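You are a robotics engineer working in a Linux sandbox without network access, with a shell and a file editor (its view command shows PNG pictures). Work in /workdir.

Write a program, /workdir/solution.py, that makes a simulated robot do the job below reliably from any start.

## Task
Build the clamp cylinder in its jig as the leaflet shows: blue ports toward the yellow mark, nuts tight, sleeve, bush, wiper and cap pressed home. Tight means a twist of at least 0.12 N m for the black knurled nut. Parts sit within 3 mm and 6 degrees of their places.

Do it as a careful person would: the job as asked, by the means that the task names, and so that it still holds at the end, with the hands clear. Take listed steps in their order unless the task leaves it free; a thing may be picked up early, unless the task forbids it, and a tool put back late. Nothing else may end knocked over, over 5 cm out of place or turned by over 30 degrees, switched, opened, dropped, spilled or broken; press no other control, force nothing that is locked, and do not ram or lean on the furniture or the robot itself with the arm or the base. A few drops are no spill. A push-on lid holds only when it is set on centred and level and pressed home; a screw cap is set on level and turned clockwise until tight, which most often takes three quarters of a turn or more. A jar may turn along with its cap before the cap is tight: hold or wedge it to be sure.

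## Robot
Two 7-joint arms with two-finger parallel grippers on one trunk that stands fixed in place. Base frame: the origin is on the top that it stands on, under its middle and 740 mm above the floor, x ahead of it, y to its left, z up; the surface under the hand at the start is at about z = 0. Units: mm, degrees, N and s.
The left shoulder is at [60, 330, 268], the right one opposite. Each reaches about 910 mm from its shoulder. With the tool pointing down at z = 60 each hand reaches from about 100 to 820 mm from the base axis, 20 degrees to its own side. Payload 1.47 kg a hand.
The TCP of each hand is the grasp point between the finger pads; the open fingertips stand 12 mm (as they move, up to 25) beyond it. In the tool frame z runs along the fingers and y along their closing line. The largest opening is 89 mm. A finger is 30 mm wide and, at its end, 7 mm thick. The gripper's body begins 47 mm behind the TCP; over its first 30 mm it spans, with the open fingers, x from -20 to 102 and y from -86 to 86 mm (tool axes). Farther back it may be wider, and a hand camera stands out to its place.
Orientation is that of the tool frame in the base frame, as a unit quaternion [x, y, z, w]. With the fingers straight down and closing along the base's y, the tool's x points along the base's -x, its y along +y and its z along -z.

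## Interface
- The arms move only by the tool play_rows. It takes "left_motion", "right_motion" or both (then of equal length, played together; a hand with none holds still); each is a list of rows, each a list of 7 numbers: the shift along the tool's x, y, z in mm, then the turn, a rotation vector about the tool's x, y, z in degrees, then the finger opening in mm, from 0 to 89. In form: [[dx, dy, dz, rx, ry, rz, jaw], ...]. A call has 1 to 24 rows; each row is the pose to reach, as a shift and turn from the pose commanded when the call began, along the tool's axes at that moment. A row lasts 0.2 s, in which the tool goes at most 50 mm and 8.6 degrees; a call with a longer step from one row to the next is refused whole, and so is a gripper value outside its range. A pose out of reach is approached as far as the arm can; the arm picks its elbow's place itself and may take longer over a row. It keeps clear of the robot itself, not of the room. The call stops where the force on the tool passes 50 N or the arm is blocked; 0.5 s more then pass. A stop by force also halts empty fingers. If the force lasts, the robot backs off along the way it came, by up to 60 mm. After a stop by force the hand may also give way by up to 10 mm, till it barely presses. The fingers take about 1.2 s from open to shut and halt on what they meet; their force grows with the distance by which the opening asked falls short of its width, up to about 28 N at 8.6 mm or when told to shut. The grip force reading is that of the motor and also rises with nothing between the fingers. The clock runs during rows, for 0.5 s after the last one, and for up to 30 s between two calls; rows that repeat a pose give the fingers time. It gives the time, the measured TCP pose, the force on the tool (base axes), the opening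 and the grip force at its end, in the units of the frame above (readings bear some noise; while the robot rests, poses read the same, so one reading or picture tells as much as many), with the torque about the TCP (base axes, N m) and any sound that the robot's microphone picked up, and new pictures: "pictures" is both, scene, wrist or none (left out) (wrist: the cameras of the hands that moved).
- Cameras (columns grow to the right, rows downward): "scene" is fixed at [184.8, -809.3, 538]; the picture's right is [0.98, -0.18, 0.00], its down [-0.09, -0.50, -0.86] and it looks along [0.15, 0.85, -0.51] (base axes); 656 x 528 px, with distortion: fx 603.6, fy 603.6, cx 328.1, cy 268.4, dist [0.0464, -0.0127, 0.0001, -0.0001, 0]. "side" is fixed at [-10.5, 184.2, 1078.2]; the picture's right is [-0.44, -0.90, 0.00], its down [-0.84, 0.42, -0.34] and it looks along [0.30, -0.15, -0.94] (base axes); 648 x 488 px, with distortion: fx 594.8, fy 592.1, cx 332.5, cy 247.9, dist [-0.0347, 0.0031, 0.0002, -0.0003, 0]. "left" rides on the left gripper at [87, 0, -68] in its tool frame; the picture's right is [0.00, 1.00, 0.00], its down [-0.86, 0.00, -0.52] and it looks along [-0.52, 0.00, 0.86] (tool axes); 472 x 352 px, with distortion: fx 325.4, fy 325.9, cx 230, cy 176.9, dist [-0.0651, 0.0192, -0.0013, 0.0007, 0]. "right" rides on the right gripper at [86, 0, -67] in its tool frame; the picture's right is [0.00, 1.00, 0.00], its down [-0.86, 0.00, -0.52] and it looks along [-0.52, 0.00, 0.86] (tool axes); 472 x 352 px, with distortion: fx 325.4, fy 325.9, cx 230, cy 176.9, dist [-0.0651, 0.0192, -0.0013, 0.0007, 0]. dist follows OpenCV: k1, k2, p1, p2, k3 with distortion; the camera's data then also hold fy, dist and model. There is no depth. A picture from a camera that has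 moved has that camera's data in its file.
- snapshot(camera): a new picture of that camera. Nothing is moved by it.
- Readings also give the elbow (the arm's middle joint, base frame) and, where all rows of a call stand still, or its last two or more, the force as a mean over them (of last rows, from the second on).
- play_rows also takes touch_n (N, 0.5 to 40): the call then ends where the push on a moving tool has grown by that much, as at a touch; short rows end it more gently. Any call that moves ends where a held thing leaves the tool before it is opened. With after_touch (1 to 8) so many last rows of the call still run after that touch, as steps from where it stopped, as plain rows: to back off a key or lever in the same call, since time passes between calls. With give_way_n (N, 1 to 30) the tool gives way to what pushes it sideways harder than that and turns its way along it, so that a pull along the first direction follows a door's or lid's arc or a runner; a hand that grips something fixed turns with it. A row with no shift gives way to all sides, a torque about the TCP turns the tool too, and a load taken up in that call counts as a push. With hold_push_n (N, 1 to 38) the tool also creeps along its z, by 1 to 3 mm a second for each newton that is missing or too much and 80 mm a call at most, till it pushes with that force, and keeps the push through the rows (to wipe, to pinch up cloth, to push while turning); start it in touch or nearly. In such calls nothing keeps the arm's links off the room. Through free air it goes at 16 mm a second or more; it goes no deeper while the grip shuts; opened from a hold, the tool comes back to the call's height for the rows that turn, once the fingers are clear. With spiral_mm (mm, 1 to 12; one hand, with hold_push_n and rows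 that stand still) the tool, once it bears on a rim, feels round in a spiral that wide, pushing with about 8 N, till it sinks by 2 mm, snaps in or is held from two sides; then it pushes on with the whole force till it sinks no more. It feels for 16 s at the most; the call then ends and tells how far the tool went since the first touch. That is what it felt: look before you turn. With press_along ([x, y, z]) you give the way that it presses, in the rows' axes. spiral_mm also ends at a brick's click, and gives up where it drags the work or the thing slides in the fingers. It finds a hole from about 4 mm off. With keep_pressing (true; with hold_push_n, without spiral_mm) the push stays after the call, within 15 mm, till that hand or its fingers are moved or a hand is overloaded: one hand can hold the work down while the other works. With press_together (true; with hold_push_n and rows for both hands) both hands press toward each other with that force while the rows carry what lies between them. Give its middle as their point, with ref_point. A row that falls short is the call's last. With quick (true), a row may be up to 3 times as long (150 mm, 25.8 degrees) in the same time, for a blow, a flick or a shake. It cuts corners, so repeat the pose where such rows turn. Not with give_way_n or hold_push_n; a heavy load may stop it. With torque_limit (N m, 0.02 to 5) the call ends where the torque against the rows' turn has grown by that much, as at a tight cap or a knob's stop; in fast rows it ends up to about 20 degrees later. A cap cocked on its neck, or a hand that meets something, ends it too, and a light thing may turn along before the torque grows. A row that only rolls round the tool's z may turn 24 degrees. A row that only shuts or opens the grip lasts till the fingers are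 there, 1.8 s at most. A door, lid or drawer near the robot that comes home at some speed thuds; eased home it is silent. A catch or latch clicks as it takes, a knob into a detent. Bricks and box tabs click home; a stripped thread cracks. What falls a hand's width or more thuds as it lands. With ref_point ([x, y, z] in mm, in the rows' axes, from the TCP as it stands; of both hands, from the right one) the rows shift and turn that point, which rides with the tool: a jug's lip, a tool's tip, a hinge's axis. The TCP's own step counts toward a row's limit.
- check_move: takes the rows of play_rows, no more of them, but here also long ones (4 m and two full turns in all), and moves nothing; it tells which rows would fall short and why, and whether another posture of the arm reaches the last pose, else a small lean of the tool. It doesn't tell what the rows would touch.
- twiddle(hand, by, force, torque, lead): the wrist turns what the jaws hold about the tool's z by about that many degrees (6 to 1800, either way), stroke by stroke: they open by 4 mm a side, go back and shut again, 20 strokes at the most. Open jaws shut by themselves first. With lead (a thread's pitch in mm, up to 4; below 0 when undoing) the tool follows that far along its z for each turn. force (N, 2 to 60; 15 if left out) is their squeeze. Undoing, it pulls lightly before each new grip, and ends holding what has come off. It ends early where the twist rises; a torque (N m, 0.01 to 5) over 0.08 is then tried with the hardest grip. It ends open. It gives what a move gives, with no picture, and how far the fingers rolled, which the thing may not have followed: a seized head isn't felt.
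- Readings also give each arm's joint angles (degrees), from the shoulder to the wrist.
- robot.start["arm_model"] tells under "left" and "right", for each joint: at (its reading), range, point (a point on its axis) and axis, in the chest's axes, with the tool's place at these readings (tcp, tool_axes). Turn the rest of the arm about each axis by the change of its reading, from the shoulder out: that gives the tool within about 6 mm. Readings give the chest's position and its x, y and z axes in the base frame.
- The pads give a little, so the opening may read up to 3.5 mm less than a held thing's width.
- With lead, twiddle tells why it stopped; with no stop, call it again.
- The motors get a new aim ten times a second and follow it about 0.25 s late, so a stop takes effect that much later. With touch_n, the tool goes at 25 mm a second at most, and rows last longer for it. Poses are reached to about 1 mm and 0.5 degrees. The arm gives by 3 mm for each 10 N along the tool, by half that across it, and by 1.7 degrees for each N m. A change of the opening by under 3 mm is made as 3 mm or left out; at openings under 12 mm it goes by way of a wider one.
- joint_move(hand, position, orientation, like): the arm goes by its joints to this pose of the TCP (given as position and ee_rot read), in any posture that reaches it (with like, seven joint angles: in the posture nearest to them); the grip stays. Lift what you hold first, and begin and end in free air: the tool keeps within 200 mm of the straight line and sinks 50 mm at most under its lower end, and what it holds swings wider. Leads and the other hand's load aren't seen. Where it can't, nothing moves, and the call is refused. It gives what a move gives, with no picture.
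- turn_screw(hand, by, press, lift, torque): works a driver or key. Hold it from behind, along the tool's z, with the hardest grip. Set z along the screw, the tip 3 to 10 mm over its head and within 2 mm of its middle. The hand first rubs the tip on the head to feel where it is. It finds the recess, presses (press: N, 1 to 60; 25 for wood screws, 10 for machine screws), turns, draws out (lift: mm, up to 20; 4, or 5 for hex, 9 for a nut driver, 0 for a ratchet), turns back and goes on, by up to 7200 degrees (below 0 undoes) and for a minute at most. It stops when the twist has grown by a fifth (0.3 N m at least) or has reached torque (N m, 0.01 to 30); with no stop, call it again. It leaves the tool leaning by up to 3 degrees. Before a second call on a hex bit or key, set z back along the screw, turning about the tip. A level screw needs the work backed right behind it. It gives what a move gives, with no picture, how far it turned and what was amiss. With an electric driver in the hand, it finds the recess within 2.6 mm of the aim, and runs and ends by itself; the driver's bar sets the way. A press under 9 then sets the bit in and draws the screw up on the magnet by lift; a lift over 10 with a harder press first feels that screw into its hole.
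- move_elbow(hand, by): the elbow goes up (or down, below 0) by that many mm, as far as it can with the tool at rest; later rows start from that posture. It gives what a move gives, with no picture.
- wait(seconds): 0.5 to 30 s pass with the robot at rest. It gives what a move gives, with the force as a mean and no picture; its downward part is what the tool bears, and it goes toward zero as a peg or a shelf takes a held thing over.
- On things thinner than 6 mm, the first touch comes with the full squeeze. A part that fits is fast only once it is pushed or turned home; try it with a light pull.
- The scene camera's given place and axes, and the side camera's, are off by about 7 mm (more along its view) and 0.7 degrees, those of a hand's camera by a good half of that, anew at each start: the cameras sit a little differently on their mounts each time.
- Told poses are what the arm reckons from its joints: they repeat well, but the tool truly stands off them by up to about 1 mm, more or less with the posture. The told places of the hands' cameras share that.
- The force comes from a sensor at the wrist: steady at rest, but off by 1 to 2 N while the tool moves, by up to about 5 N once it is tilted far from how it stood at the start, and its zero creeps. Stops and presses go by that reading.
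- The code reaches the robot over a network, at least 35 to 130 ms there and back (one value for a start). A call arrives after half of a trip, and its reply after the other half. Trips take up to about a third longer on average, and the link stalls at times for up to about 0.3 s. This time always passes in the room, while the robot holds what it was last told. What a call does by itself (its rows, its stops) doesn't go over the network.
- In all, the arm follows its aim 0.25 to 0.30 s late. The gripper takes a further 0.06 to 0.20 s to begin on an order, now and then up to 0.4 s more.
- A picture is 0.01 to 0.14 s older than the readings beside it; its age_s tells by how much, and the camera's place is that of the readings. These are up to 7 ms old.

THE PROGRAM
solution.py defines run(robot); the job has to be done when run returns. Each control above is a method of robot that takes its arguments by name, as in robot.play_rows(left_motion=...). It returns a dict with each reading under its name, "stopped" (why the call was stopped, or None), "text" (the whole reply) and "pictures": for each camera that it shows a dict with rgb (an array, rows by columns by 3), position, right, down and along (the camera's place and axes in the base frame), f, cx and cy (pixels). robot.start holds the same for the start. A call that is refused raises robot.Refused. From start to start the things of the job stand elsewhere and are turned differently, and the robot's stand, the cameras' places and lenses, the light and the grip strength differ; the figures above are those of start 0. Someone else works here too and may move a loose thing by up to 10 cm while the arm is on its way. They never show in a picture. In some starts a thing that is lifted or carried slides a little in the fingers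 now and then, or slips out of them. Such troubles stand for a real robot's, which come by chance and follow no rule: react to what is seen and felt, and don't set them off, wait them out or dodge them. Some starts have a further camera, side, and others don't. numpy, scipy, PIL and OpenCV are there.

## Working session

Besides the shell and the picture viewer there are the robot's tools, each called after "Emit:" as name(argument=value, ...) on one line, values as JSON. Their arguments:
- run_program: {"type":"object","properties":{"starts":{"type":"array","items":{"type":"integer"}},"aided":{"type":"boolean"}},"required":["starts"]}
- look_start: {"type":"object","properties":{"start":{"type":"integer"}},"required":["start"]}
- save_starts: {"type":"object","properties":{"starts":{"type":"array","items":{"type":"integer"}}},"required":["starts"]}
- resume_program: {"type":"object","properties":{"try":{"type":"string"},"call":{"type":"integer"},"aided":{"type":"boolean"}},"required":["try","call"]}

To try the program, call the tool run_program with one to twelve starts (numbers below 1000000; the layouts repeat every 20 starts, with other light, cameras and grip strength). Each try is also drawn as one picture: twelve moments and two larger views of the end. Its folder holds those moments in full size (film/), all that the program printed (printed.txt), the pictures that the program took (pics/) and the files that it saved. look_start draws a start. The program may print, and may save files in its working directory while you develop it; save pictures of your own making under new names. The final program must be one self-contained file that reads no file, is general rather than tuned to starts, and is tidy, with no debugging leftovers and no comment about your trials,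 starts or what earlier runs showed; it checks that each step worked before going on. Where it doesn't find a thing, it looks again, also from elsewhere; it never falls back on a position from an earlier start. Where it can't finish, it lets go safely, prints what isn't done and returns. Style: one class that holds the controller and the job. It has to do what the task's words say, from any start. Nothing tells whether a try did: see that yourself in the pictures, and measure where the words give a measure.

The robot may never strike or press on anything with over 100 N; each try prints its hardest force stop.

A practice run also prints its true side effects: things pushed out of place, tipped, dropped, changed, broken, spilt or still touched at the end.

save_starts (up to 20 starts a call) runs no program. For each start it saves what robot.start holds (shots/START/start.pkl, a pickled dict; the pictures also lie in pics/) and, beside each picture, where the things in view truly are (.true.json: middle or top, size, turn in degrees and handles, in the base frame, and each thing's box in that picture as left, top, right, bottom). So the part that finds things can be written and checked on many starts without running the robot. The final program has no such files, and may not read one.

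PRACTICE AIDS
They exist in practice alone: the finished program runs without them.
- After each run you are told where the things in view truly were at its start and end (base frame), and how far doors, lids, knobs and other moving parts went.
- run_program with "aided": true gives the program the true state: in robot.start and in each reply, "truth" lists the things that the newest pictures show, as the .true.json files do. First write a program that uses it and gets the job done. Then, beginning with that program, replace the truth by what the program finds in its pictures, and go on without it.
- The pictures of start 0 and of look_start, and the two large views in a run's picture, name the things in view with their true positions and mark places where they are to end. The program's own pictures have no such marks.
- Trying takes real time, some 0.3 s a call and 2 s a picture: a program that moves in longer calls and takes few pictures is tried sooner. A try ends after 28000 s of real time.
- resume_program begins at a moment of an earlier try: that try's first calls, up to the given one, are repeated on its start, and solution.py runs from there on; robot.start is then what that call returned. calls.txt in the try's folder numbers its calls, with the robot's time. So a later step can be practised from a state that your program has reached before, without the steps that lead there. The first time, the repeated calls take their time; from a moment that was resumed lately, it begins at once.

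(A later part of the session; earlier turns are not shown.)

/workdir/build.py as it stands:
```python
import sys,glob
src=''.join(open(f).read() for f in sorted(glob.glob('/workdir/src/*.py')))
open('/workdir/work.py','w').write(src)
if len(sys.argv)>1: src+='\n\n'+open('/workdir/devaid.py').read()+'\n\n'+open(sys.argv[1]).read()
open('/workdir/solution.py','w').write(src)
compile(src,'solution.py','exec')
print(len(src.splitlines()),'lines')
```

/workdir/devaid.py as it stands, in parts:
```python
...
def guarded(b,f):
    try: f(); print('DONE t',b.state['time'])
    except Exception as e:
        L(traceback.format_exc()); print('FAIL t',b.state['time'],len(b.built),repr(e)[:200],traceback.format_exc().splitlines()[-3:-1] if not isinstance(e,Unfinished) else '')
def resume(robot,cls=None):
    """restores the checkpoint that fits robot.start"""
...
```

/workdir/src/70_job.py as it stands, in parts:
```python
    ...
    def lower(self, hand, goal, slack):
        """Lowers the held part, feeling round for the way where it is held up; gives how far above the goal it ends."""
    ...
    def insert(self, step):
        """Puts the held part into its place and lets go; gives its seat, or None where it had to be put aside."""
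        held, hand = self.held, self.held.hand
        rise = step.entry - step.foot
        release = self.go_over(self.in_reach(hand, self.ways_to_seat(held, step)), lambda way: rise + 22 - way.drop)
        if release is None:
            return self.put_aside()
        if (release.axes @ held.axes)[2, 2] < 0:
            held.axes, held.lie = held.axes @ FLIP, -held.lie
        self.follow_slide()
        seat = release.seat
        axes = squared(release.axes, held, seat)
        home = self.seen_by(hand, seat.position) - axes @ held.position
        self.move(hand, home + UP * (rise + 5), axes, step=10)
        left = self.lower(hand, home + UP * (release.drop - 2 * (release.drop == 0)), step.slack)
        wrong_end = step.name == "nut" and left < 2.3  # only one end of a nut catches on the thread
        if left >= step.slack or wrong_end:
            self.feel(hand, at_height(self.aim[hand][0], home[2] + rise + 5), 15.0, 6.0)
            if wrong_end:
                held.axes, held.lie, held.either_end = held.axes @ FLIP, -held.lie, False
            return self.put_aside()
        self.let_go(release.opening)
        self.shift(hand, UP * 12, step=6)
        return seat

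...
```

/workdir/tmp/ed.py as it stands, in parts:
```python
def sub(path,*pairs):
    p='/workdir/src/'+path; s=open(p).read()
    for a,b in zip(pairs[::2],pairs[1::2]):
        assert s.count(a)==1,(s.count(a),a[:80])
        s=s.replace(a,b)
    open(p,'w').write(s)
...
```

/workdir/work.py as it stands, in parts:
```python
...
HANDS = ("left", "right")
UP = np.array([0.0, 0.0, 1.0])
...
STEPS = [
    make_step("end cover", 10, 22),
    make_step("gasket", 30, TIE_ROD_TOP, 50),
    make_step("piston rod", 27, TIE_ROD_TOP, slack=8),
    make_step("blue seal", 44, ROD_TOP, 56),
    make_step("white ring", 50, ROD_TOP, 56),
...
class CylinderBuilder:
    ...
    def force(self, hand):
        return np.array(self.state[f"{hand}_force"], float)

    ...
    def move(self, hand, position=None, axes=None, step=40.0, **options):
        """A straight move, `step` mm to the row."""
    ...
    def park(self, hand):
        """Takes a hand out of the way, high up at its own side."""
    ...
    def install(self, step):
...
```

```bash
cd /workdir; cat src/50_planning.py
```

```text
# ---------------------------------------------------------------- planning grips
#
# The hand always comes down and goes up vertically, so only its lowest pose has to be clear.

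ROOMY = 6.0  # more clearance than this is of no further use
TIGHT = 1.5  # the least clearance to work with

# How each part is held: the height of the pads' middle on it, its width there,
# how far the fingertips may reach beyond, and the opening that is asked for.
GRIPS = {
    "end cover": (95, 68, 14, 58),
    "gasket": (2, 52, 7.5, 26),
    "piston rod": (97, 12, 12, 0),
    "blue seal": (3, 39, 5.5, 31),
    "white ring": (3, 39, 5.5, 30),
    "piston plate": (3, 38, 5.5, 29),
    "sleeve": (7, 20, 5, 11),
    "barrel": (51, 47, 5, 38),
    "rod cover": (19, 58, 6.5, 49),
    "nut": (10, 16, 6.5, 7),
    "bush": (18, 26, 4, 17),
    "wiper": (5, 23, 3.5, 14),
    "cap": (10, 16, 5, 7),
}
OTHER_GRIPS = {  # for parts that lie (0) or stand on their heads (-1)
    ("end cover", 0): (72, 49, 7, 40),
    ("piston rod", 0): (70, 12, 8, 0),
    ("rod cover", -1): (14, 58, 6.5, 49),
    ("bush", -1): (14, 26, 4, 17),
    ("cap", -1): (5, 16, 4, 7),
    ("nut", -1): (5, 16, 4, 7),
}


def shell(xs, ys, zs, gap):
    """Points on the faces of a box."""
    steps = [np.linspace(low, high, math.ceil(abs(high - low) / gap) + 1) for low, high in (xs, ys, zs)]
    points = box(*steps)
    return points[np.any((points == points.min(0)) | (points == points.max(0)), axis=1)]


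GRIPPER_BODY = np.vstack([shell((-24, 32), (-56, 56), (-75, -45), 9), shell((-36, 36), (-56, 56), (-150, -75), 12),
                          shell((-61, -36), (-40, 40), (-126, -79), 12), shell((36, 70), (-19, 19), (-120, -76), 9),
                          shell((70, 115), (-19, 19), (-115, -63), 9),
                          *(circle(50, z, 20) for z in range(-165, -290, -20))])


def gripper_points(opening):
    """Points on the outside of the hand, in the tool frame."""
    pad, tip = opening / 2, finger_reach(opening)
    knuckle = 55 + 34 * opening / OPEN
    finger = [shell((-15, 15), (pad, pad + 8.2), (tip - 24, tip), 5),
              shell((-15, 15), (pad + 1.8, pad + 8.2), (tip - 60, tip - 24), 6),
              shell((-9, 9), (pad + 8.2, pad + 14.3), (tip - 36, tip - 12), 6.2)]
    for share in np.linspace(0, 1, 7):
        outer = pad + 16 + share * (knuckle - pad - 16)
        finger.append(box(np.linspace(-17, 17, 5), np.linspace(pad + 8, outer, 4), [(tip - 36) * (1 - share) - 48 * share]))
    finger = np.vstack(finger + [shell((-17, 17), (50, knuckle), (-90, -48), 11)])
    return np.vstack([finger, finger * [1, -1, 1], GRIPPER_BODY])


def clearance(points, positions, frames, solids, most=ROOMY):
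    """How far the points stay off the solids in each pose; a gap above a solid counts threefold."""
    result = np.full(len(positions), most, np.float32)
    cloud = points.astype(np.float32) @ frames.transpose(0, 2, 1).astype(np.float32)
    cloud = (cloud + positions[:, None].astype(np.float32)).reshape(-1, 3)
    owner = np.repeat(np.arange(len(positions)), len(points))
    near = distances(positions, solids).min(0) < np.linalg.norm(points, axis=1).max() + most
    for solid in sorted(np.array(solids)[near].tolist(), key=lambda solid: -solid[7]):
        low = cloud[:, 2] < solid[7] + most / 3
        if not low.all():
            cloud, owner = cloud[low], owner[low]
        gaps = np.maximum(distances(cloud, [solid])[:, 0], 3 * (cloud[:, 2] - solid[7]))
        np.minimum.at(result, owner[gaps < most], gaps[gaps < most])
    return result


def crowding(gaps):
    """The cost of working with so little clearance."""
    return np.where(gaps < TIGHT, np.inf, ((ROOMY - gaps) / 3) ** 2)


def grip_for(part):
    return OTHER_GRIPS.get((part.name, lie_of(part.axes)), GRIPS[part.name])


def closing_lines(part, spare):
    """(camera yaw, width) of the ways to close on a part; with `spare`, also rough ones askew."""
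    width, kind = grip_for(part)[1], PARTS[part.name]
    if is_askew(part):
        return [(bearing(part.axes[:, 2]) + turn + off, width) for turn in (0, 180) for off in (0, 20, -20)[:1 + 2 * spare]]
    if not lie_of(part.axes):
        turns = range(0, 360, 10 if spare and kind.height < 25 else 180)
        return [(bearing(part.axes[:, 2]) + turn, round(np.abs(heading(turn)) @ [width, kind.height, 0]))
                for turn in turns]
    first = bearing(part.axes[:, 0]) + 45 * (part.name == "end cover")
    return [(first + turn, width) for turn in range(0, 360, kind.period or 15)]


def grip_point(part):
    """Where the pads' middle is to be; an end cover that lies is taken by its upper tie rods."""
    point = part.position + part.axes[:, 2] * (grip_for(part)[0] - PARTS[part.name].height / 2)
    return point + UP * 22 * (part.name == "end cover" and not lie_of(part.axes))


def grasp_pose(part, grasp):
    """The tool's pose that takes the part, as it lies, with that grasp."""
    axes = tool_axes(grasp.yaw, grasp.lean)
    return grip_point(part) - axes @ [grasp.aside, 0, finger_reach(grasp.closed) - grasp.depth], axes


def list_grasps(part, floors, solids, spare=False):
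    """All ways to take a part that keep the hand clear of the solids, the best first."""
    point, (_, usual, deepest, squeeze) = grip_point(part), grip_for(part)
    height = point[2] - ground_under(point, floors)
    flat = height < 5 and not is_askew(part)  # the fingertips have to go right down to the ground
    asides = (0, 6, -6, 10, -10) + (13, -13) * spare
    grasps = []
    for yaw, width in closing_lines(part, spare):
        closed = squeeze if part.name == "gasket" else width
        for lean, aside in itertools.product([0] if flat else (0, 15, -15, 30, -30, -40, 50), asides):
            rise, fall = math.sin(math.radians(lean)), math.cos(math.radians(lean))
            most = min(deepest, (height - 2 - 15 * abs(rise) - aside * rise) / fall)
            cost = abs(lean) / 30 + (aside / 9) ** 2 + (width - usual) / 3
            grasps += [Record(yaw=yaw, lean=lean, aside=aside, depth=depth, width=width, closed=closed, flat=flat,
                              opening=width + 2 * gap, cost=cost + (deepest - depth) / deepest)
                       for depth in {most, min(most, 3.5)} if flat or depth >= 2.5 for gap in (6, 3)]
    for grasp in grasps:
        grasp.position, grasp.axes = grasp_pose(part, grasp)
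    for opening, closed in {(grasp.opening, grasp.closed) for grasp in grasps}:
        group = [grasp for grasp in grasps if (grasp.opening, grasp.closed) == (opening, closed)]
        poses = np.array([g.position for g in group]), np.array([g.axes for g in group])
        gaps = np.minimum(clearance(gripper_points(opening), *poses, solids + solids_of(part)),
                          clearance(gripper_points(closed)[:-len(GRIPPER_BODY)], *poses, solids))
        for grasp, cost in zip(group, crowding(gaps)):
            grasp.cost += cost
    return sorted((grasp for grasp in grasps if np.isfinite(grasp.cost)), key=lambda grasp: grasp.cost)


def held_as(part, position, axes, width):
    """A part as the tool at that pose holds it: in the tool frame."""
    return Record(name=part.name, position=axes.T @ (part.position - position), axes=axes.T @ part.axes,
                  width=width, either_end=part.either_end)


def frames_for(held, direction, yaws):
    """Tool frames that point the held part's axis upward (1), downward (-1) or level (0).

    The closing line stays level, across each of the yaws.
    """
    axis = held.axes[:, 2]
    if abs(axis[1]) > (0.2 if direction else 0.95):
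        leans = [] if direction else [0, 15, -15]
    else:
        upright = math.degrees(math.atan2(axis[0], -axis[2]))
        leans = [wrap(upright + turn) for turn in {1: [0], -1: [180], 0: [90, -90]}[direction]]
    return [tool_axes(yaw, lean) for lean in leans if abs(lean) < 105 for yaw in yaws]


def next_lies(name, lie):
    """The lies in which to set a part down that lay so, the best first: each is a step nearer to its seat."""
    if PARTS[name].is_ring:
        return [1]
    if lie == 0:
        return [1, 0] if PARTS[name].radius > 20 else [0, 1]
    return [1, 0] if lie > 0 else [0, -1]


def squared(axes, held, seat):
    """The tool axes nearest to the given ones that hold the part square to its seat."""
    if PARTS[held.name].period:
        return seat.axes @ held.axes.T
    return Rotation.align_vectors(UP, axes @ held.axes[:, 2])[0].as_matrix() @ axes


def list_releases(held, frames, middle, solids, drops):
    """Ways to let go of the held part over a place, each as low as the hand stays clear, the best first."""
    if not frames:
        return []
    frames = np.array(frames)
    positions = middle - frames @ held.position
    opening = (GRIPS["gasket"][1] if held.name == "gasket" else round(held.width) + 1) + 7
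    points = np.vstack([gripper_points(opening), gripper_points(held.width)[:-len(GRIPPER_BODY)]])
    costs = np.array([crowding(clearance(points, positions + UP * drop, frames, solids)) + drop / 6 for drop in drops])
    costs += 1.5 * np.maximum(-frames[:, 2, 0] - 0.5, 0)  # the camera had better not hang low
    releases = [Record(position=position + UP * drops[k], axes=axes, drop=drops[k], cost=cost[k], opening=opening)
                for position, axes, cost, k in zip(positions, frames, costs.T, costs.argmin(0))]
    return sorted((release for release in releases if np.isfinite(release.cost)), key=lambda r: r.cost)


HAND_CORNERS = np.vstack([box((-15, 15), (-50, 50), [20]), box((-20, 20), (-85, 85), (-40, -90)),
                          box((-60, 115), (-20, 20), (-65, -120)), box((-36, 36), (-55, 55), [-150])])


def postures_for(arm, positions, frames, seeds=None):
    """Joint angles for each pose, their cost (inf where the robot is in its own way) and the joints' places."""
    angles, costs, joints = inverse_kinematics(arm, positions, frames, seeds)
    hand = HAND_CORNERS @ frames.transpose(0, 2, 1) + positions[:, None]
    wrist = np.concatenate([joints[:, 5:], joints[:, 6:] - 97 * frames[:, None, :, 2]], 1)
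    columns = arm.point[0, :2], arm.point[0, :2] * [1, -1]
    for points, column, least in ((hand, columns[0], 72), (hand, columns[1], 135), (wrist, columns[1], 205)):
        spare = np.linalg.norm(points[..., :2] - column, axis=2).min(1) - least
        costs = np.where(spare < 0, np.inf, costs + np.maximum(30 - spare, 0) / 15)
    stretch = np.linalg.norm(joints[:, 5] - joints[:, 1], axis=1)
    return angles, costs + np.maximum(stretch - 580, 0) / 40 + np.maximum(-30 - angles[:, 5], 0) / 15, joints


def reach_costs(arm, stations, solids):
    """How hard it is for an arm to work at each station and a little above it, and its postures there."""
    positions, frames = np.array([s.position for s in stations]), np.array([s.axes for s in stations])
    angles, costs, joints = postures_for(arm, positions, frames)
    costs = np.maximum(costs, postures_for(arm, positions + UP * 70, frames, angles)[1])
    links = np.concatenate([joints[:, 3:-1] + share * np.diff(joints[:, 3:], axis=1) for share in (0, 0.3, 0.6)], 1)
    gaps = np.maximum(distances(links, solids), links[..., 2:] - np.array(solids)[:, 7]).min((1, 2))
    return np.where(gaps < 62, np.inf, costs), angles


# ---------------------------------------------------------------- the leaflet's steps

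def make_step(name, foot, entry, fall=0, least_fall=0, slack=4.5, pressed=False):
    """A part's foot comes to rest at `foot` and first meets the work at `entry`.

    It may slide down the last `fall` mm by itself, where the hand can't follow,
    and counts as gone in where the hand stops less than `slack` above its goal.
    """
    drops = tuple(range(least_fall, fall + 1, 2))
    return Record(name=name, foot=foot, entry=entry, drops=drops, slack=slack, pressed=pressed)


TIE_ROD_TOP, ROD_TOP = 127, 154
NUT_CAUGHT = 128.0  # the middle of a nut that rests on the start of its thread
STEPS = [
    make_step("end cover", 10, 22),
    make_step("gasket", 30, TIE_ROD_TOP, 50),
    make_step("piston rod", 27, TIE_ROD_TOP, slack=8),
    make_step("blue seal", 44, ROD_TOP, 56),
    make_step("white ring", 50, ROD_TOP, 56),
    make_step("piston plate", 56, ROD_TOP, 56),
    make_step("sleeve", 62.5, ROD_TOP, 56, pressed=True),
    make_step("barrel", 34, ROD_TOP, 16),
    make_step("gasket", 90, ROD_TOP, 16),
    make_step("rod cover", 85, ROD_TOP),
    *[make_step("nut", 112, TIE_ROD_TOP, 2, least_fall=2, slack=8)] * 4,
    make_step("bush", 100, ROD_TOP, 30, pressed=True),
    make_step("wiper", 123, ROD_TOP, 16, pressed=True),
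    make_step("cap", 141, ROD_TOP, 4, slack=6, pressed=True),
]

# Where to try next when a part is held up: toward the camera, and along the closing line.
FEELS = ((1.3, 0), (-1.3, 0), (0, 1.2), (0, -1.2), (2.6, 0), (-2.6, 0), (1.4, 1.4), (-1.4, -1.4), (1.4, -1.4),
         (-1.4, 1.4), (0, 2.4), (0, -2.4), (3.8, 0), (-3.8, 0))
```

```bash
cd /workdir; cat tmp/ev.sh; tmp/ev.sh 056_start{44,48,49,52,54,59} | cut -c1-200
```

```text
#!/bin/bash
# unusual events of runs
for d in "$@"; do echo "== $d"; awk '/^CP /{step=$2" "$3} /LOST|FAILED|pick -> False|put_aside\(|nudge\(|search\(|free_up\(|measure False|insert -> None|sits -> False|-> None$|Traceback|lose_sight/{ sub(/^ +/,""); print "["step"] "substr($0,1,130)}' /workdir/runs/$d/log.txt | grep -v "^\[ \] search"; done
== 056_start44
[] search([400.   -0.2   0. ], fn) t38
[clear call] put_aside() t80
[blue seal] put_aside() t237
[blue seal] nudge(blue seal@[398.5   1.1  54.1] z[-0.29, 0.32, 0.9], blue seal@[400.   -0.2  47. ] z[0.0, 0.0, 1.0]) t294
[blue seal] nudge(blue seal@[399.5  -0.1  53.9] z[-0.08, 0.31, 0.95], blue seal@[400.   -0.2  47. ] z[0.0, 0.0, 1.0]) t324
[white ring] put_aside() t383
[white ring] nudge(white ring@[398.6  -0.4  56.2] z[-0.18, 0.04, 0.98], white ring@[400.   -0.2  53. ] z[0.0, 0.0, 1.0]) t436
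[sleeve call] pick -> False cpu0.2
[sleeve call] measure False sleeve@[298.2 -72.    6.7] z[0.0, 0.0, 1.0] m0.00 n73 err [  4.2 -91.   -0.3]
[sleeve call] lose_sight_of(sleeve@[298.2 -72.    6.7] z[0.0, 0.0, 1.0]) t543
[sleeve call] search([298.2 -72.    6.7], fn) t543
[sleeve call] pick -> False cpu0.9
[nut call] put_aside() t1013
== 056_start48
[] search([351.3 150.6   0. ], fn) t41
[clear call] put_aside() t78
[gasket call] nudge(gasket@[351.3 147.9  36.5] z[-0.03, -0.19, 0.98], gasket@[351.3 150.6  32. ] z[0.0, 0.0, 1.0]) t174
[blue seal] put_aside() t264
[blue seal] nudge(blue seal@[351.3 152.2  52.6] z[-0.24, 0.15, 0.96], blue seal@[351.3 150.6  47. ] z[0.0, 0.0, 1.0]) t313
[white ring] put_aside() t368
[white ring] nudge(white ring@[348.9 150.7  56.5] z[-0.24, 0.01, 0.97], white ring@[351.3 150.6  53. ] z[0.0, 0.0, 1.0]) t414
[rod cover] put_aside() t798
[nut call] put_aside() t883
[nut call] put_aside() t1186
[nut call] put_aside() t1355
== 056_start49
[] search([349.8 150.3   0. ], fn) t64
[clear call] put_aside() t88
[blue seal] nudge(blue seal@[349.6 151.3  54.2] z[-0.17, 0.4, 0.9], blue seal@[349.8 150.3  47. ] z[0.0, 0.0, 1.0]) t247
[nut call] put_aside() t674
[nut call] put_aside() t838
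[nut call] put_aside() t999
== 056_start52
[] search([ 399.2 -200.1    0. ], fn) t57
[clear call] put_aside() t76
[clear call] put_aside() t109
[blue seal] nudge(blue seal@[ 397.5 -201.5   54.1] z[-0.2, -0.42, 0.89], blue seal@[ 399.2 -200.1   47. ] z[0.0, 0.0, 1.0]) t276
[blue seal] nudge(blue seal@[ 398.8 -198.9   53.4] z[-0.1, -0.0, 0.99], blue seal@[ 399.2 -200.1   47. ] z[0.0, 0.0, 1.0]) t305
[white ring] nudge(white ring@[ 400.1 -196.1   54.9] z[0.15, 0.19, 0.97], white ring@[ 399.2 -200.1   53. ] z[0.0, 0.0, 1.0]) t376
[barrel call] put_aside() t520
[nut call] put_aside() t691
[nut call] put_aside() t855
[nut call] put_aside() t904
[nut call] put_aside() t957
[nut call] put_aside() t1118
[nut call] put_aside() t1274
== 056_start54
[] search([300.6 149.    0. ], fn) t62
[clear call] put_aside() t90
[clear call] pick -> False cpu0.2
[clear call] put_aside() t127
[clear call] put_aside() t159
[blue seal] nudge(blue seal@[299.5 148.8  52.5] z[-0.24, -0.03, 0.97], blue seal@[300.6 149.   47. ] z[0.0, 0.0, 1.0]) t324
[white ring] put_aside() t375
[nut call] pick -> False cpu0.1
[nut call] put_aside() t678
[nut call] LOST 713.5 joint_move stopped (left hand): the held thing left the tool; the commanded pose is now the measured one nut [358.8 316
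[nut call] search([359.  323.1 222.4], fn) t714
[nut call] put_aside() t750
[nut call] put_aside() t907
[nut call] put_aside() t1082
[nut call] put_aside() t1267
== 056_start59
[] search([400.5 199.5   0. ], fn) t45
[clear call] put_aside() t77
[gasket call] nudge(gasket@[400.5 199.   36. ] z[-0.01, -0.13, 0.99], gasket@[400.5 199.5  32. ] z[0.0, 0.0, 1.0]) t155
[blue seal] nudge(blue seal@[398.7 199.9  53.7] z[-0.34, 0.01, 0.94], blue seal@[400.5 199.5  47. ] z[0.0, 0.0, 1.0]) t257
[white ring] put_aside() t315
[sleeve call] pick -> False cpu0.1
[sleeve call] measure False sleeve@[385.8 332.9   6.2] z[0.0, 0.0, 1.0] m0.00 n71 err [-85.2 -19.1  -0.8]
[sleeve call] lose_sight_of(sleeve@[385.8 332.9   6.2] z[0.0, 0.0, 1.0]) t422
[sleeve call] search([385.8 332.9   6.2], fn) t422
[sleeve call] pick -> False cpu0.8
[nut call] put_aside() t769
[nut call] put_aside() t1064
[cap call] put_aside() t1676
```

```bash
cd /workdir/tmp; cat ed.py; cat e7.py; cat full.py; python3 - <<'E'
from ed import *
sub('70_job.py','''        self.move(hand, home + UP * (rise + 5), axes, step=10)
        left = self.lower(hand, home + UP * (release.drop - 2 * (release.drop == 0)), step.slack)
        wrong_end = step.name == "nut" and left < 2.3  # only one end of a nut catches on the thread
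''','''        self.move(hand, home + UP * (rise + 5), axes, step=10)
        self.move(hand)
        rest = self.force(hand)
        left = self.lower(hand, home + UP * (release.drop - 2 * (release.drop == 0)), step.slack)
        # Only one end of a nut catches on the thread; the other slides down without bearing on it.
        wrong_end = step.name == "nut" and held.either_end and left < 2.3 and self.force(hand)[2] - rest[2] < 1.6
''')
E
cat ../devaid.py
```

```text
def sub(path,*pairs):
    p='/workdir/src/'+path; s=open(p).read()
    for a,b in zip(pairs[::2],pairs[1::2]):
        assert s.count(a)==1,(s.count(a),a[:80])
        s=s.replace(a,b)
    open(p,'w').write(s)
def block(path,start,end,new):
    """replace from start marker up to (not incl.) end marker"""
    p='/workdir/src/'+path; s=open(p).read()
    assert s.count(start)==1,(s.count(start),start)
    i=s.index(start); j=len(s) if end is None else s.index(end,i+len(start))
    open(p,'w').write(s[:i]+new+s[j:])
class X(Dev):
    def grip(s,hand,o):
        super().grip(hand,o); show(s,hand,f'grip {o} '+str(s.state[hand+'_grasp_force']))
def run(robot):
    b=resume(robot,X)
    guarded(b,lambda:[b.install(s) for s in STEPS[8:10]]); tail(42)
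def run(robot):
    b=Dev(Counter(robot))
    guarded(b,b.run)
    s=robot.snapshot(camera='scene')
import pickle, time, sys, traceback, os
np.set_printoptions(precision=1,suppress=True,linewidth=200)
class _P(pickle.Pickler):
    def reducer_override(self,o):
        if isinstance(o,SimpleNamespace):
            d=dict(vars(o))
            if 'image' in d:
                d['scale']=max(1,d['image'].max()/255); d['image']=cv2.imencode('.png',(d['image']/d['scale']).round().astype(np.uint8),[cv2.IMWRITE_PNG_COMPRESSION,1])[1]; d.pop('blocked',None)
            return (SimpleNamespace,(),d)
        return NotImplemented
def dump(name,obj):
    with open(name+'.pkl','wb') as f: _P(f).dump(obj)
def undump(path):
    made=[]
    def mk():
        made.append(Record()); return made[-1]
    class U(pickle.Unpickler):
        def find_class(self,m,n): return mk if n=='SimpleNamespace' else super().find_class(m,n)
    o=U(open(path,'rb')).load()
    for v in made:
        if hasattr(v,'image'):
            v.image=v.image.astype(np.float32) if v.image.ndim==3 else cv2.imdecode(v.image,1).astype(np.float32)*np.float32(v.scale)
            if not hasattr(v,'blocked'): v.blocked=finger_mask(v)
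    return o
def L(*a):
    with open('log.txt','a') as f: print(*a,file=f)
def show(b,h,tag=''):
    l=b.state; p,R=b.pose(h)
    L('   ',tag,'t',l['time'],p,'e',(p-b.aim[h][0]).round(1),'F',l[h+'_force'],'T',l[h+'_ft_torque'],'w',l[h+'_grip_width'],(l['stopped'] or '')[:60])
class Counter:
    """counts robot calls"""
    def __init__(s,r,n=0): s._r=r; s.n=n; s.start=r.start; s.Refused=r.Refused
    def __getattr__(s,k):
        f=getattr(s._r,k)
        def g(**a):
            s.n+=1
            try: return f(**a)
            except s.Refused as e:
                L('      REFUSED',k,str(e)[:110]); raise
        return g
TNAME={'end cover':'end cover','piston rod':'piston rod','black gasket':'gasket','blue piston seal':'blue seal','white guide ring':'white ring','dark piston plate':'piston plate','cylinder barrel':'barrel','rod cover':'rod cover','brass cushion sleeve':'sleeve','bronze rod bush':'bush','green wiper ring':'wiper','red thread cap':'cap','black knurled nut':'nut'}
def brief(a):
    if isinstance(a,SimpleNamespace):
        if hasattr(a,'image'): return f'view{getattr(a,"k","")}'
        if hasattr(a,'lean'): return f'grasp({getattr(a,"hand","")} yaw{a.yaw:.0f} lean{a.lean} aside{a.aside} d{a.depth:.1f} o{a.opening} c{a.cost:.1f})'
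        if hasattr(a,'name') and hasattr(a,'position'): return f'{a.name}@{a.position} z{a.axes[:,2].round(2).tolist()}'
        if hasattr(a,'name'): return a.name
        return '{'+' '.join(f'{k}={brief(v)}' for k,v in vars(a).items() if k not in('axes','posture','seat','views'))+'}'
    if callable(a): return 'fn'
    if isinstance(a,(list,tuple)): return '['+','.join(map(brief,a[:4]))+']'
    if isinstance(a,(float,np.floating)): return f'{a:.2f}'
    if isinstance(a,np.ndarray) and a.size>7: return 'arr'
    return str(a)
QUIET={'call','pose','force','opening','play','move','shift','grip','posture','carried','high_over','rise','view_of','look','on_jig','arm_bases','things','obstacles','missing','seat','ways_to_seat','ways_aside','in_reach','arm_model','joint_move','swing','still_held','build','roll','doubt','go_over','grasp_to_move','shielded','run','free_seats','seen_by','see_held','lost_part','seat_below'}
class Dev(CylinderBuilder):
    stack=[]; nview=0; keep=True; cpu=0
    def call(s,control,**k):
        try: r=super().call(control,**k)
        except Lost:
            L('      LOST',s.state['time'],control,s.state['stopped'],s.held.name,s.pose(s.held.hand)[0],s.opening(s.held.hand),s.state.get('heard')); raise
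        if r.get('heard'): L('      HEARD',r['time'],r.get('heard'))
        if r.get('stopped') and 'as much as was asked' not in r['stopped'] : L('      STOPPED',r['time'],control,r['stopped'][:100])
        return r
    def look(s,camera):
        r=s.robot.snapshot(camera=camera); v=s.view_of(r['pictures'][camera],camera)
        v.truth=r.get('truth'); v.tag='/'.join(s.stack); v.time=s.state['time']; v.k=Dev.nview; Dev.nview+=1
        v.step=len(s.built); s.last_view=v
        if s.keep and 'survey' not in s.stack:
            os.makedirs('v',exist_ok=True)
            dump(f'v/{v.k:03d}',dict(view=v,held=s.held,loose=[Record(**{**vars(p),'views':[]}) for p in s.loose],built=s.built,jig=s.jig,jig_by=s.jig_by,floors=s.furniture.floors))
            T=''
            if v.truth and s.jig:
                T=' '.join(f"{TNAME.get(t['name'],t['name'])[:7]}{(np.array(t['centre'])-s.jig.middle).round(1).tolist()}t{t['tilt']:.0f}" for t in v.truth if apart(t['centre'],s.jig.middle)<45 and (t['centre'][2]>100 or s.built and TNAME.get(t['name'])==s.built[-1].name))
            L('  '*len(s.stack)+f'look {v.k} {camera}',T)
        return v
    def cp(s,name):
        d={k:v for k,v in vars(s).items() if k not in('robot','views','last_view')}
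        d['state']={k:v for k,v in d['state'].items() if k!='pictures'}
        dump(f'cp_{s.robot.n}',d); L('CP',name,'call',s.robot.n,'t',s.state['time'])
        if not os.path.exists('views.pkl'): dump('views',s.views)
    def clear_jig(s):
        s.cp('clear'); return super().clear_jig()
    def install(s,step):
        s.cp(step.name); return super().install(step)
def _wrap(name):
    f=getattr(Dev,name)
    def g(s,*a,**k):
        quiet='survey' in s.stack or name in('come_down','park','feel','measure','follow_slide','sight','let_go','lower','look_at','push_down')
        ind='  '*len(s.stack)
        if not quiet: L(f'{ind}{name}({", ".join(map(brief,a))}) t{s.state["time"]:.0f}')
        if name=='follow_slide': s.nom=s.held.position.copy(),s.held.axes.copy()
        s.stack.append(name); c=time.process_time()
        try: r=f(s,*a,**k)
        finally: s.stack.pop()
        if name=='feel': show(s,a[0],ind+f'feel->{r} to {a[1]}')
        elif name=='measure':
            T=[t for t in (a[1].truth or []) if TNAME.get(t['name'])==a[0].name]; e=min([a[0].position-t['centre'] for t in T]+[np.full(3,99.)],key=np.linalg.norm)
            L(ind+'measure',r,brief(a[0]),f'm{s.last_fit.match:.2f} n{s.last_fit.seen} err',e)
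        elif name=='sight':
            T=[t for t in s.last_view.truth or [] if TNAME.get(t['name'])==a[1].name]; t=min(T,key=lambda t:np.linalg.norm(t['centre']-a[1].position),default=None)
            L(ind+'SIGHT',a[1].name,'v',s.last_view.k,' | '.join(f'm{F.match:.2f} t{F.tilt:.0f} {F.position-a[1].position}' for F in s.last_fit),'true',t and (t['centre']-a[1].position),t and t['tilt'],'->',r and (r.amiss,round(r.tilt)))
        elif name=='follow_slide':
            h=s.held; L(ind+'SLIDE',h.name,'w',h.width,s.opening(h.hand),(h.position-s.nom[0]),Rotation.from_matrix(h.axes@s.nom[1].T).as_rotvec(degrees=True))
        elif name=='come_down' and not r: L(ind+'come_down FAILED',a[0],a[1])
        elif not quiet and (r is not None): L(f'{ind}{name} -> {brief(r)} cpu{time.process_time()-c:.1f}')
        return r
    setattr(Dev,name,g)
for _n,_f in list(vars(CylinderBuilder).items()):
    if callable(_f) and not _n.startswith('_') and _n not in QUIET: _wrap(_n)
def restore(robot,folder,call,cls=None):
    cls=cls or Dev
    b=cls.__new__(cls); vars(b).update(undump(f'/workdir/runs/{folder}/cp_{call}.pkl')); b.views=undump(f'/workdir/runs/{folder}/views.pkl')
    b.robot=Counter(robot,call); b.state.update(robot.start); return b
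def guarded(b,f):
    try: f(); print('DONE t',b.state['time'])
    except Exception as e:
        L(traceback.format_exc()); print('FAIL t',b.state['time'],len(b.built),repr(e)[:200],traceback.format_exc().splitlines()[-3:-1] if not isinstance(e,Unfinished) else '')
def resume(robot,cls=None):
    """restores the checkpoint that fits robot.start"""
    import glob,re
    t=robot.start['time']
    for f in sorted(glob.glob('/workdir/runs/*/log.txt'))[::-1]:
        for m in re.finditer(r'^CP (.*) call (\d+) t ([\d.]+)',open(f).read(),re.M):
            if abs(float(m.group(3))-t)<6:
                folder=f.split('/')[-2]
                if not os.path.exists(f'/workdir/runs/{folder}/cp_{m.group(2)}.pkl'): continue
                s=undump(f'/workdir/runs/{folder}/cp_{m.group(2)}.pkl')['state']
                if all(np.linalg.norm(np.array(s[h+'_position'])-robot.start[h+'_position'])<4 for h in HANDS):
                    print('resumed',folder,m.group(1),m.group(2)); return restore(robot,folder,int(m.group(2)),cls)
    raise RuntimeError('no checkpoint')
def tail(n=60,w=170):
    import re
    print('\n'.join(re.sub(r' T \[[^]]*\]','',re.sub(' +',' ',l))[:w] for l in open('log.txt').read().splitlines()[-n:]))
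```

```bash
cd /workdir; cat > tmp/e8.py <<'E'
class X(Dev):
    once=True
    def insert(s,step):
        if X.once:
            s.held.either_end=False; X.once=False
        return super().insert(step)
def run(robot):
    b=resume(robot,X)
    guarded(b,lambda:[b.install(s) for s in STEPS[12:]]); print(b.doubts)
    for h in HANDS: b.park(h)
    robot.snapshot(camera='scene')
E
python3 build.py tmp/e8.py
```

```text
2324 lines
```

Emit:
resume_program(try="056_start58", call=483, aided=true)

```text
start 58: the program ran to its end; ended at 1714 s after 389 calls; force stops 0; side effects: none; picture: runs/057_start58/film.png
truly, at the start (base frame, mm): end cover middle [494.0, -141.0, 59.0], turned 142.0 degrees; piston rod middle [282.0, 247.0, 64.0], turned -6.0 degrees; black gasket middle [197.0, -28.0, 28.0], turned -21.0 degrees; black gasket middle [275.0, -58.0, 28.0], turned -21.0 degrees; blue piston seal middle [164.0, -112.0, 29.0], turned -21.0 degrees; white guide ring middle [243.0, -142.0, 29.0], turned -21.0 degrees; dark piston plate middle [229.0, 56.0, 29.0], turned -21.0 degrees; cylinder barrel middle [637.0, 156.0, 28.0], turned -98.0 degrees; rod cover middle [751.0, 195.0, 14.0], turned -52.0 degrees; brass cushion sleeve middle [574.0, -49.0, 7.0], turned 174.0 degrees; bronze rod bush middle [618.0, -42.0, 12.0], turned 95.0 degrees; green wiper ring middle [839.0, 13.0, 30.0], turned -12.0 degrees; red thread cap middle [658.0, 79.0, 9.0], turned 57.0 degrees; black knurled nut middle [609.0, 60.0, 18.0], turned -15.0 degrees; black knurled nut middle [557.0, 145.0, 7.0], turned 47.0 degrees; black knurled nut middle [798.0, 78.0, 7.0], turned 80.0 degrees
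truly, at the end (base frame, mm): end cover middle [550.0, 50.0, 69.0], turned 0.0 degrees; piston rod middle [549.0, 50.0, 91.0], turned -30.0 degrees; black gasket middle [550.0, 49.0, 92.0], turned 81.0 degrees; black gasket middle [550.0, 50.0, 32.0], turned -97.0 degrees; blue piston seal middle [549.0, 50.0, 47.0], turned -74.0 degrees; white guide ring middle [550.0, 50.0, 53.0], turned 63.0 degrees; dark piston plate middle [550.0, 50.0, 59.0], turned -90.0 degrees; cylinder barrel middle [549.0, 50.0, 62.0], turned -83.0 degrees; rod cover middle [549.0, 50.0, 98.0], turned 0.0 degrees; brass cushion sleeve middle [549.0, 50.0, 70.0], turned -113.0 degrees; bronze rod bush middle [549.0, 50.0, 111.0], turned 92.0 degrees; green wiper ring middle [549.0, 50.0, 127.0], turned 18.0 degrees; red thread cap middle [549.0, 50.0, 150.0], turned 43.0 degrees; black knurled nut middle [528.0, 72.0, 122.0], turned 89.0 degrees; black knurled nut middle [528.0, 28.0, 122.0], turned -4.0 degrees; black knurled nut middle [572.0, 72.0, 122.0], turned 143.0 degrees
resumed 056_start58 nut 483
DONE t 1707.6
[]
```

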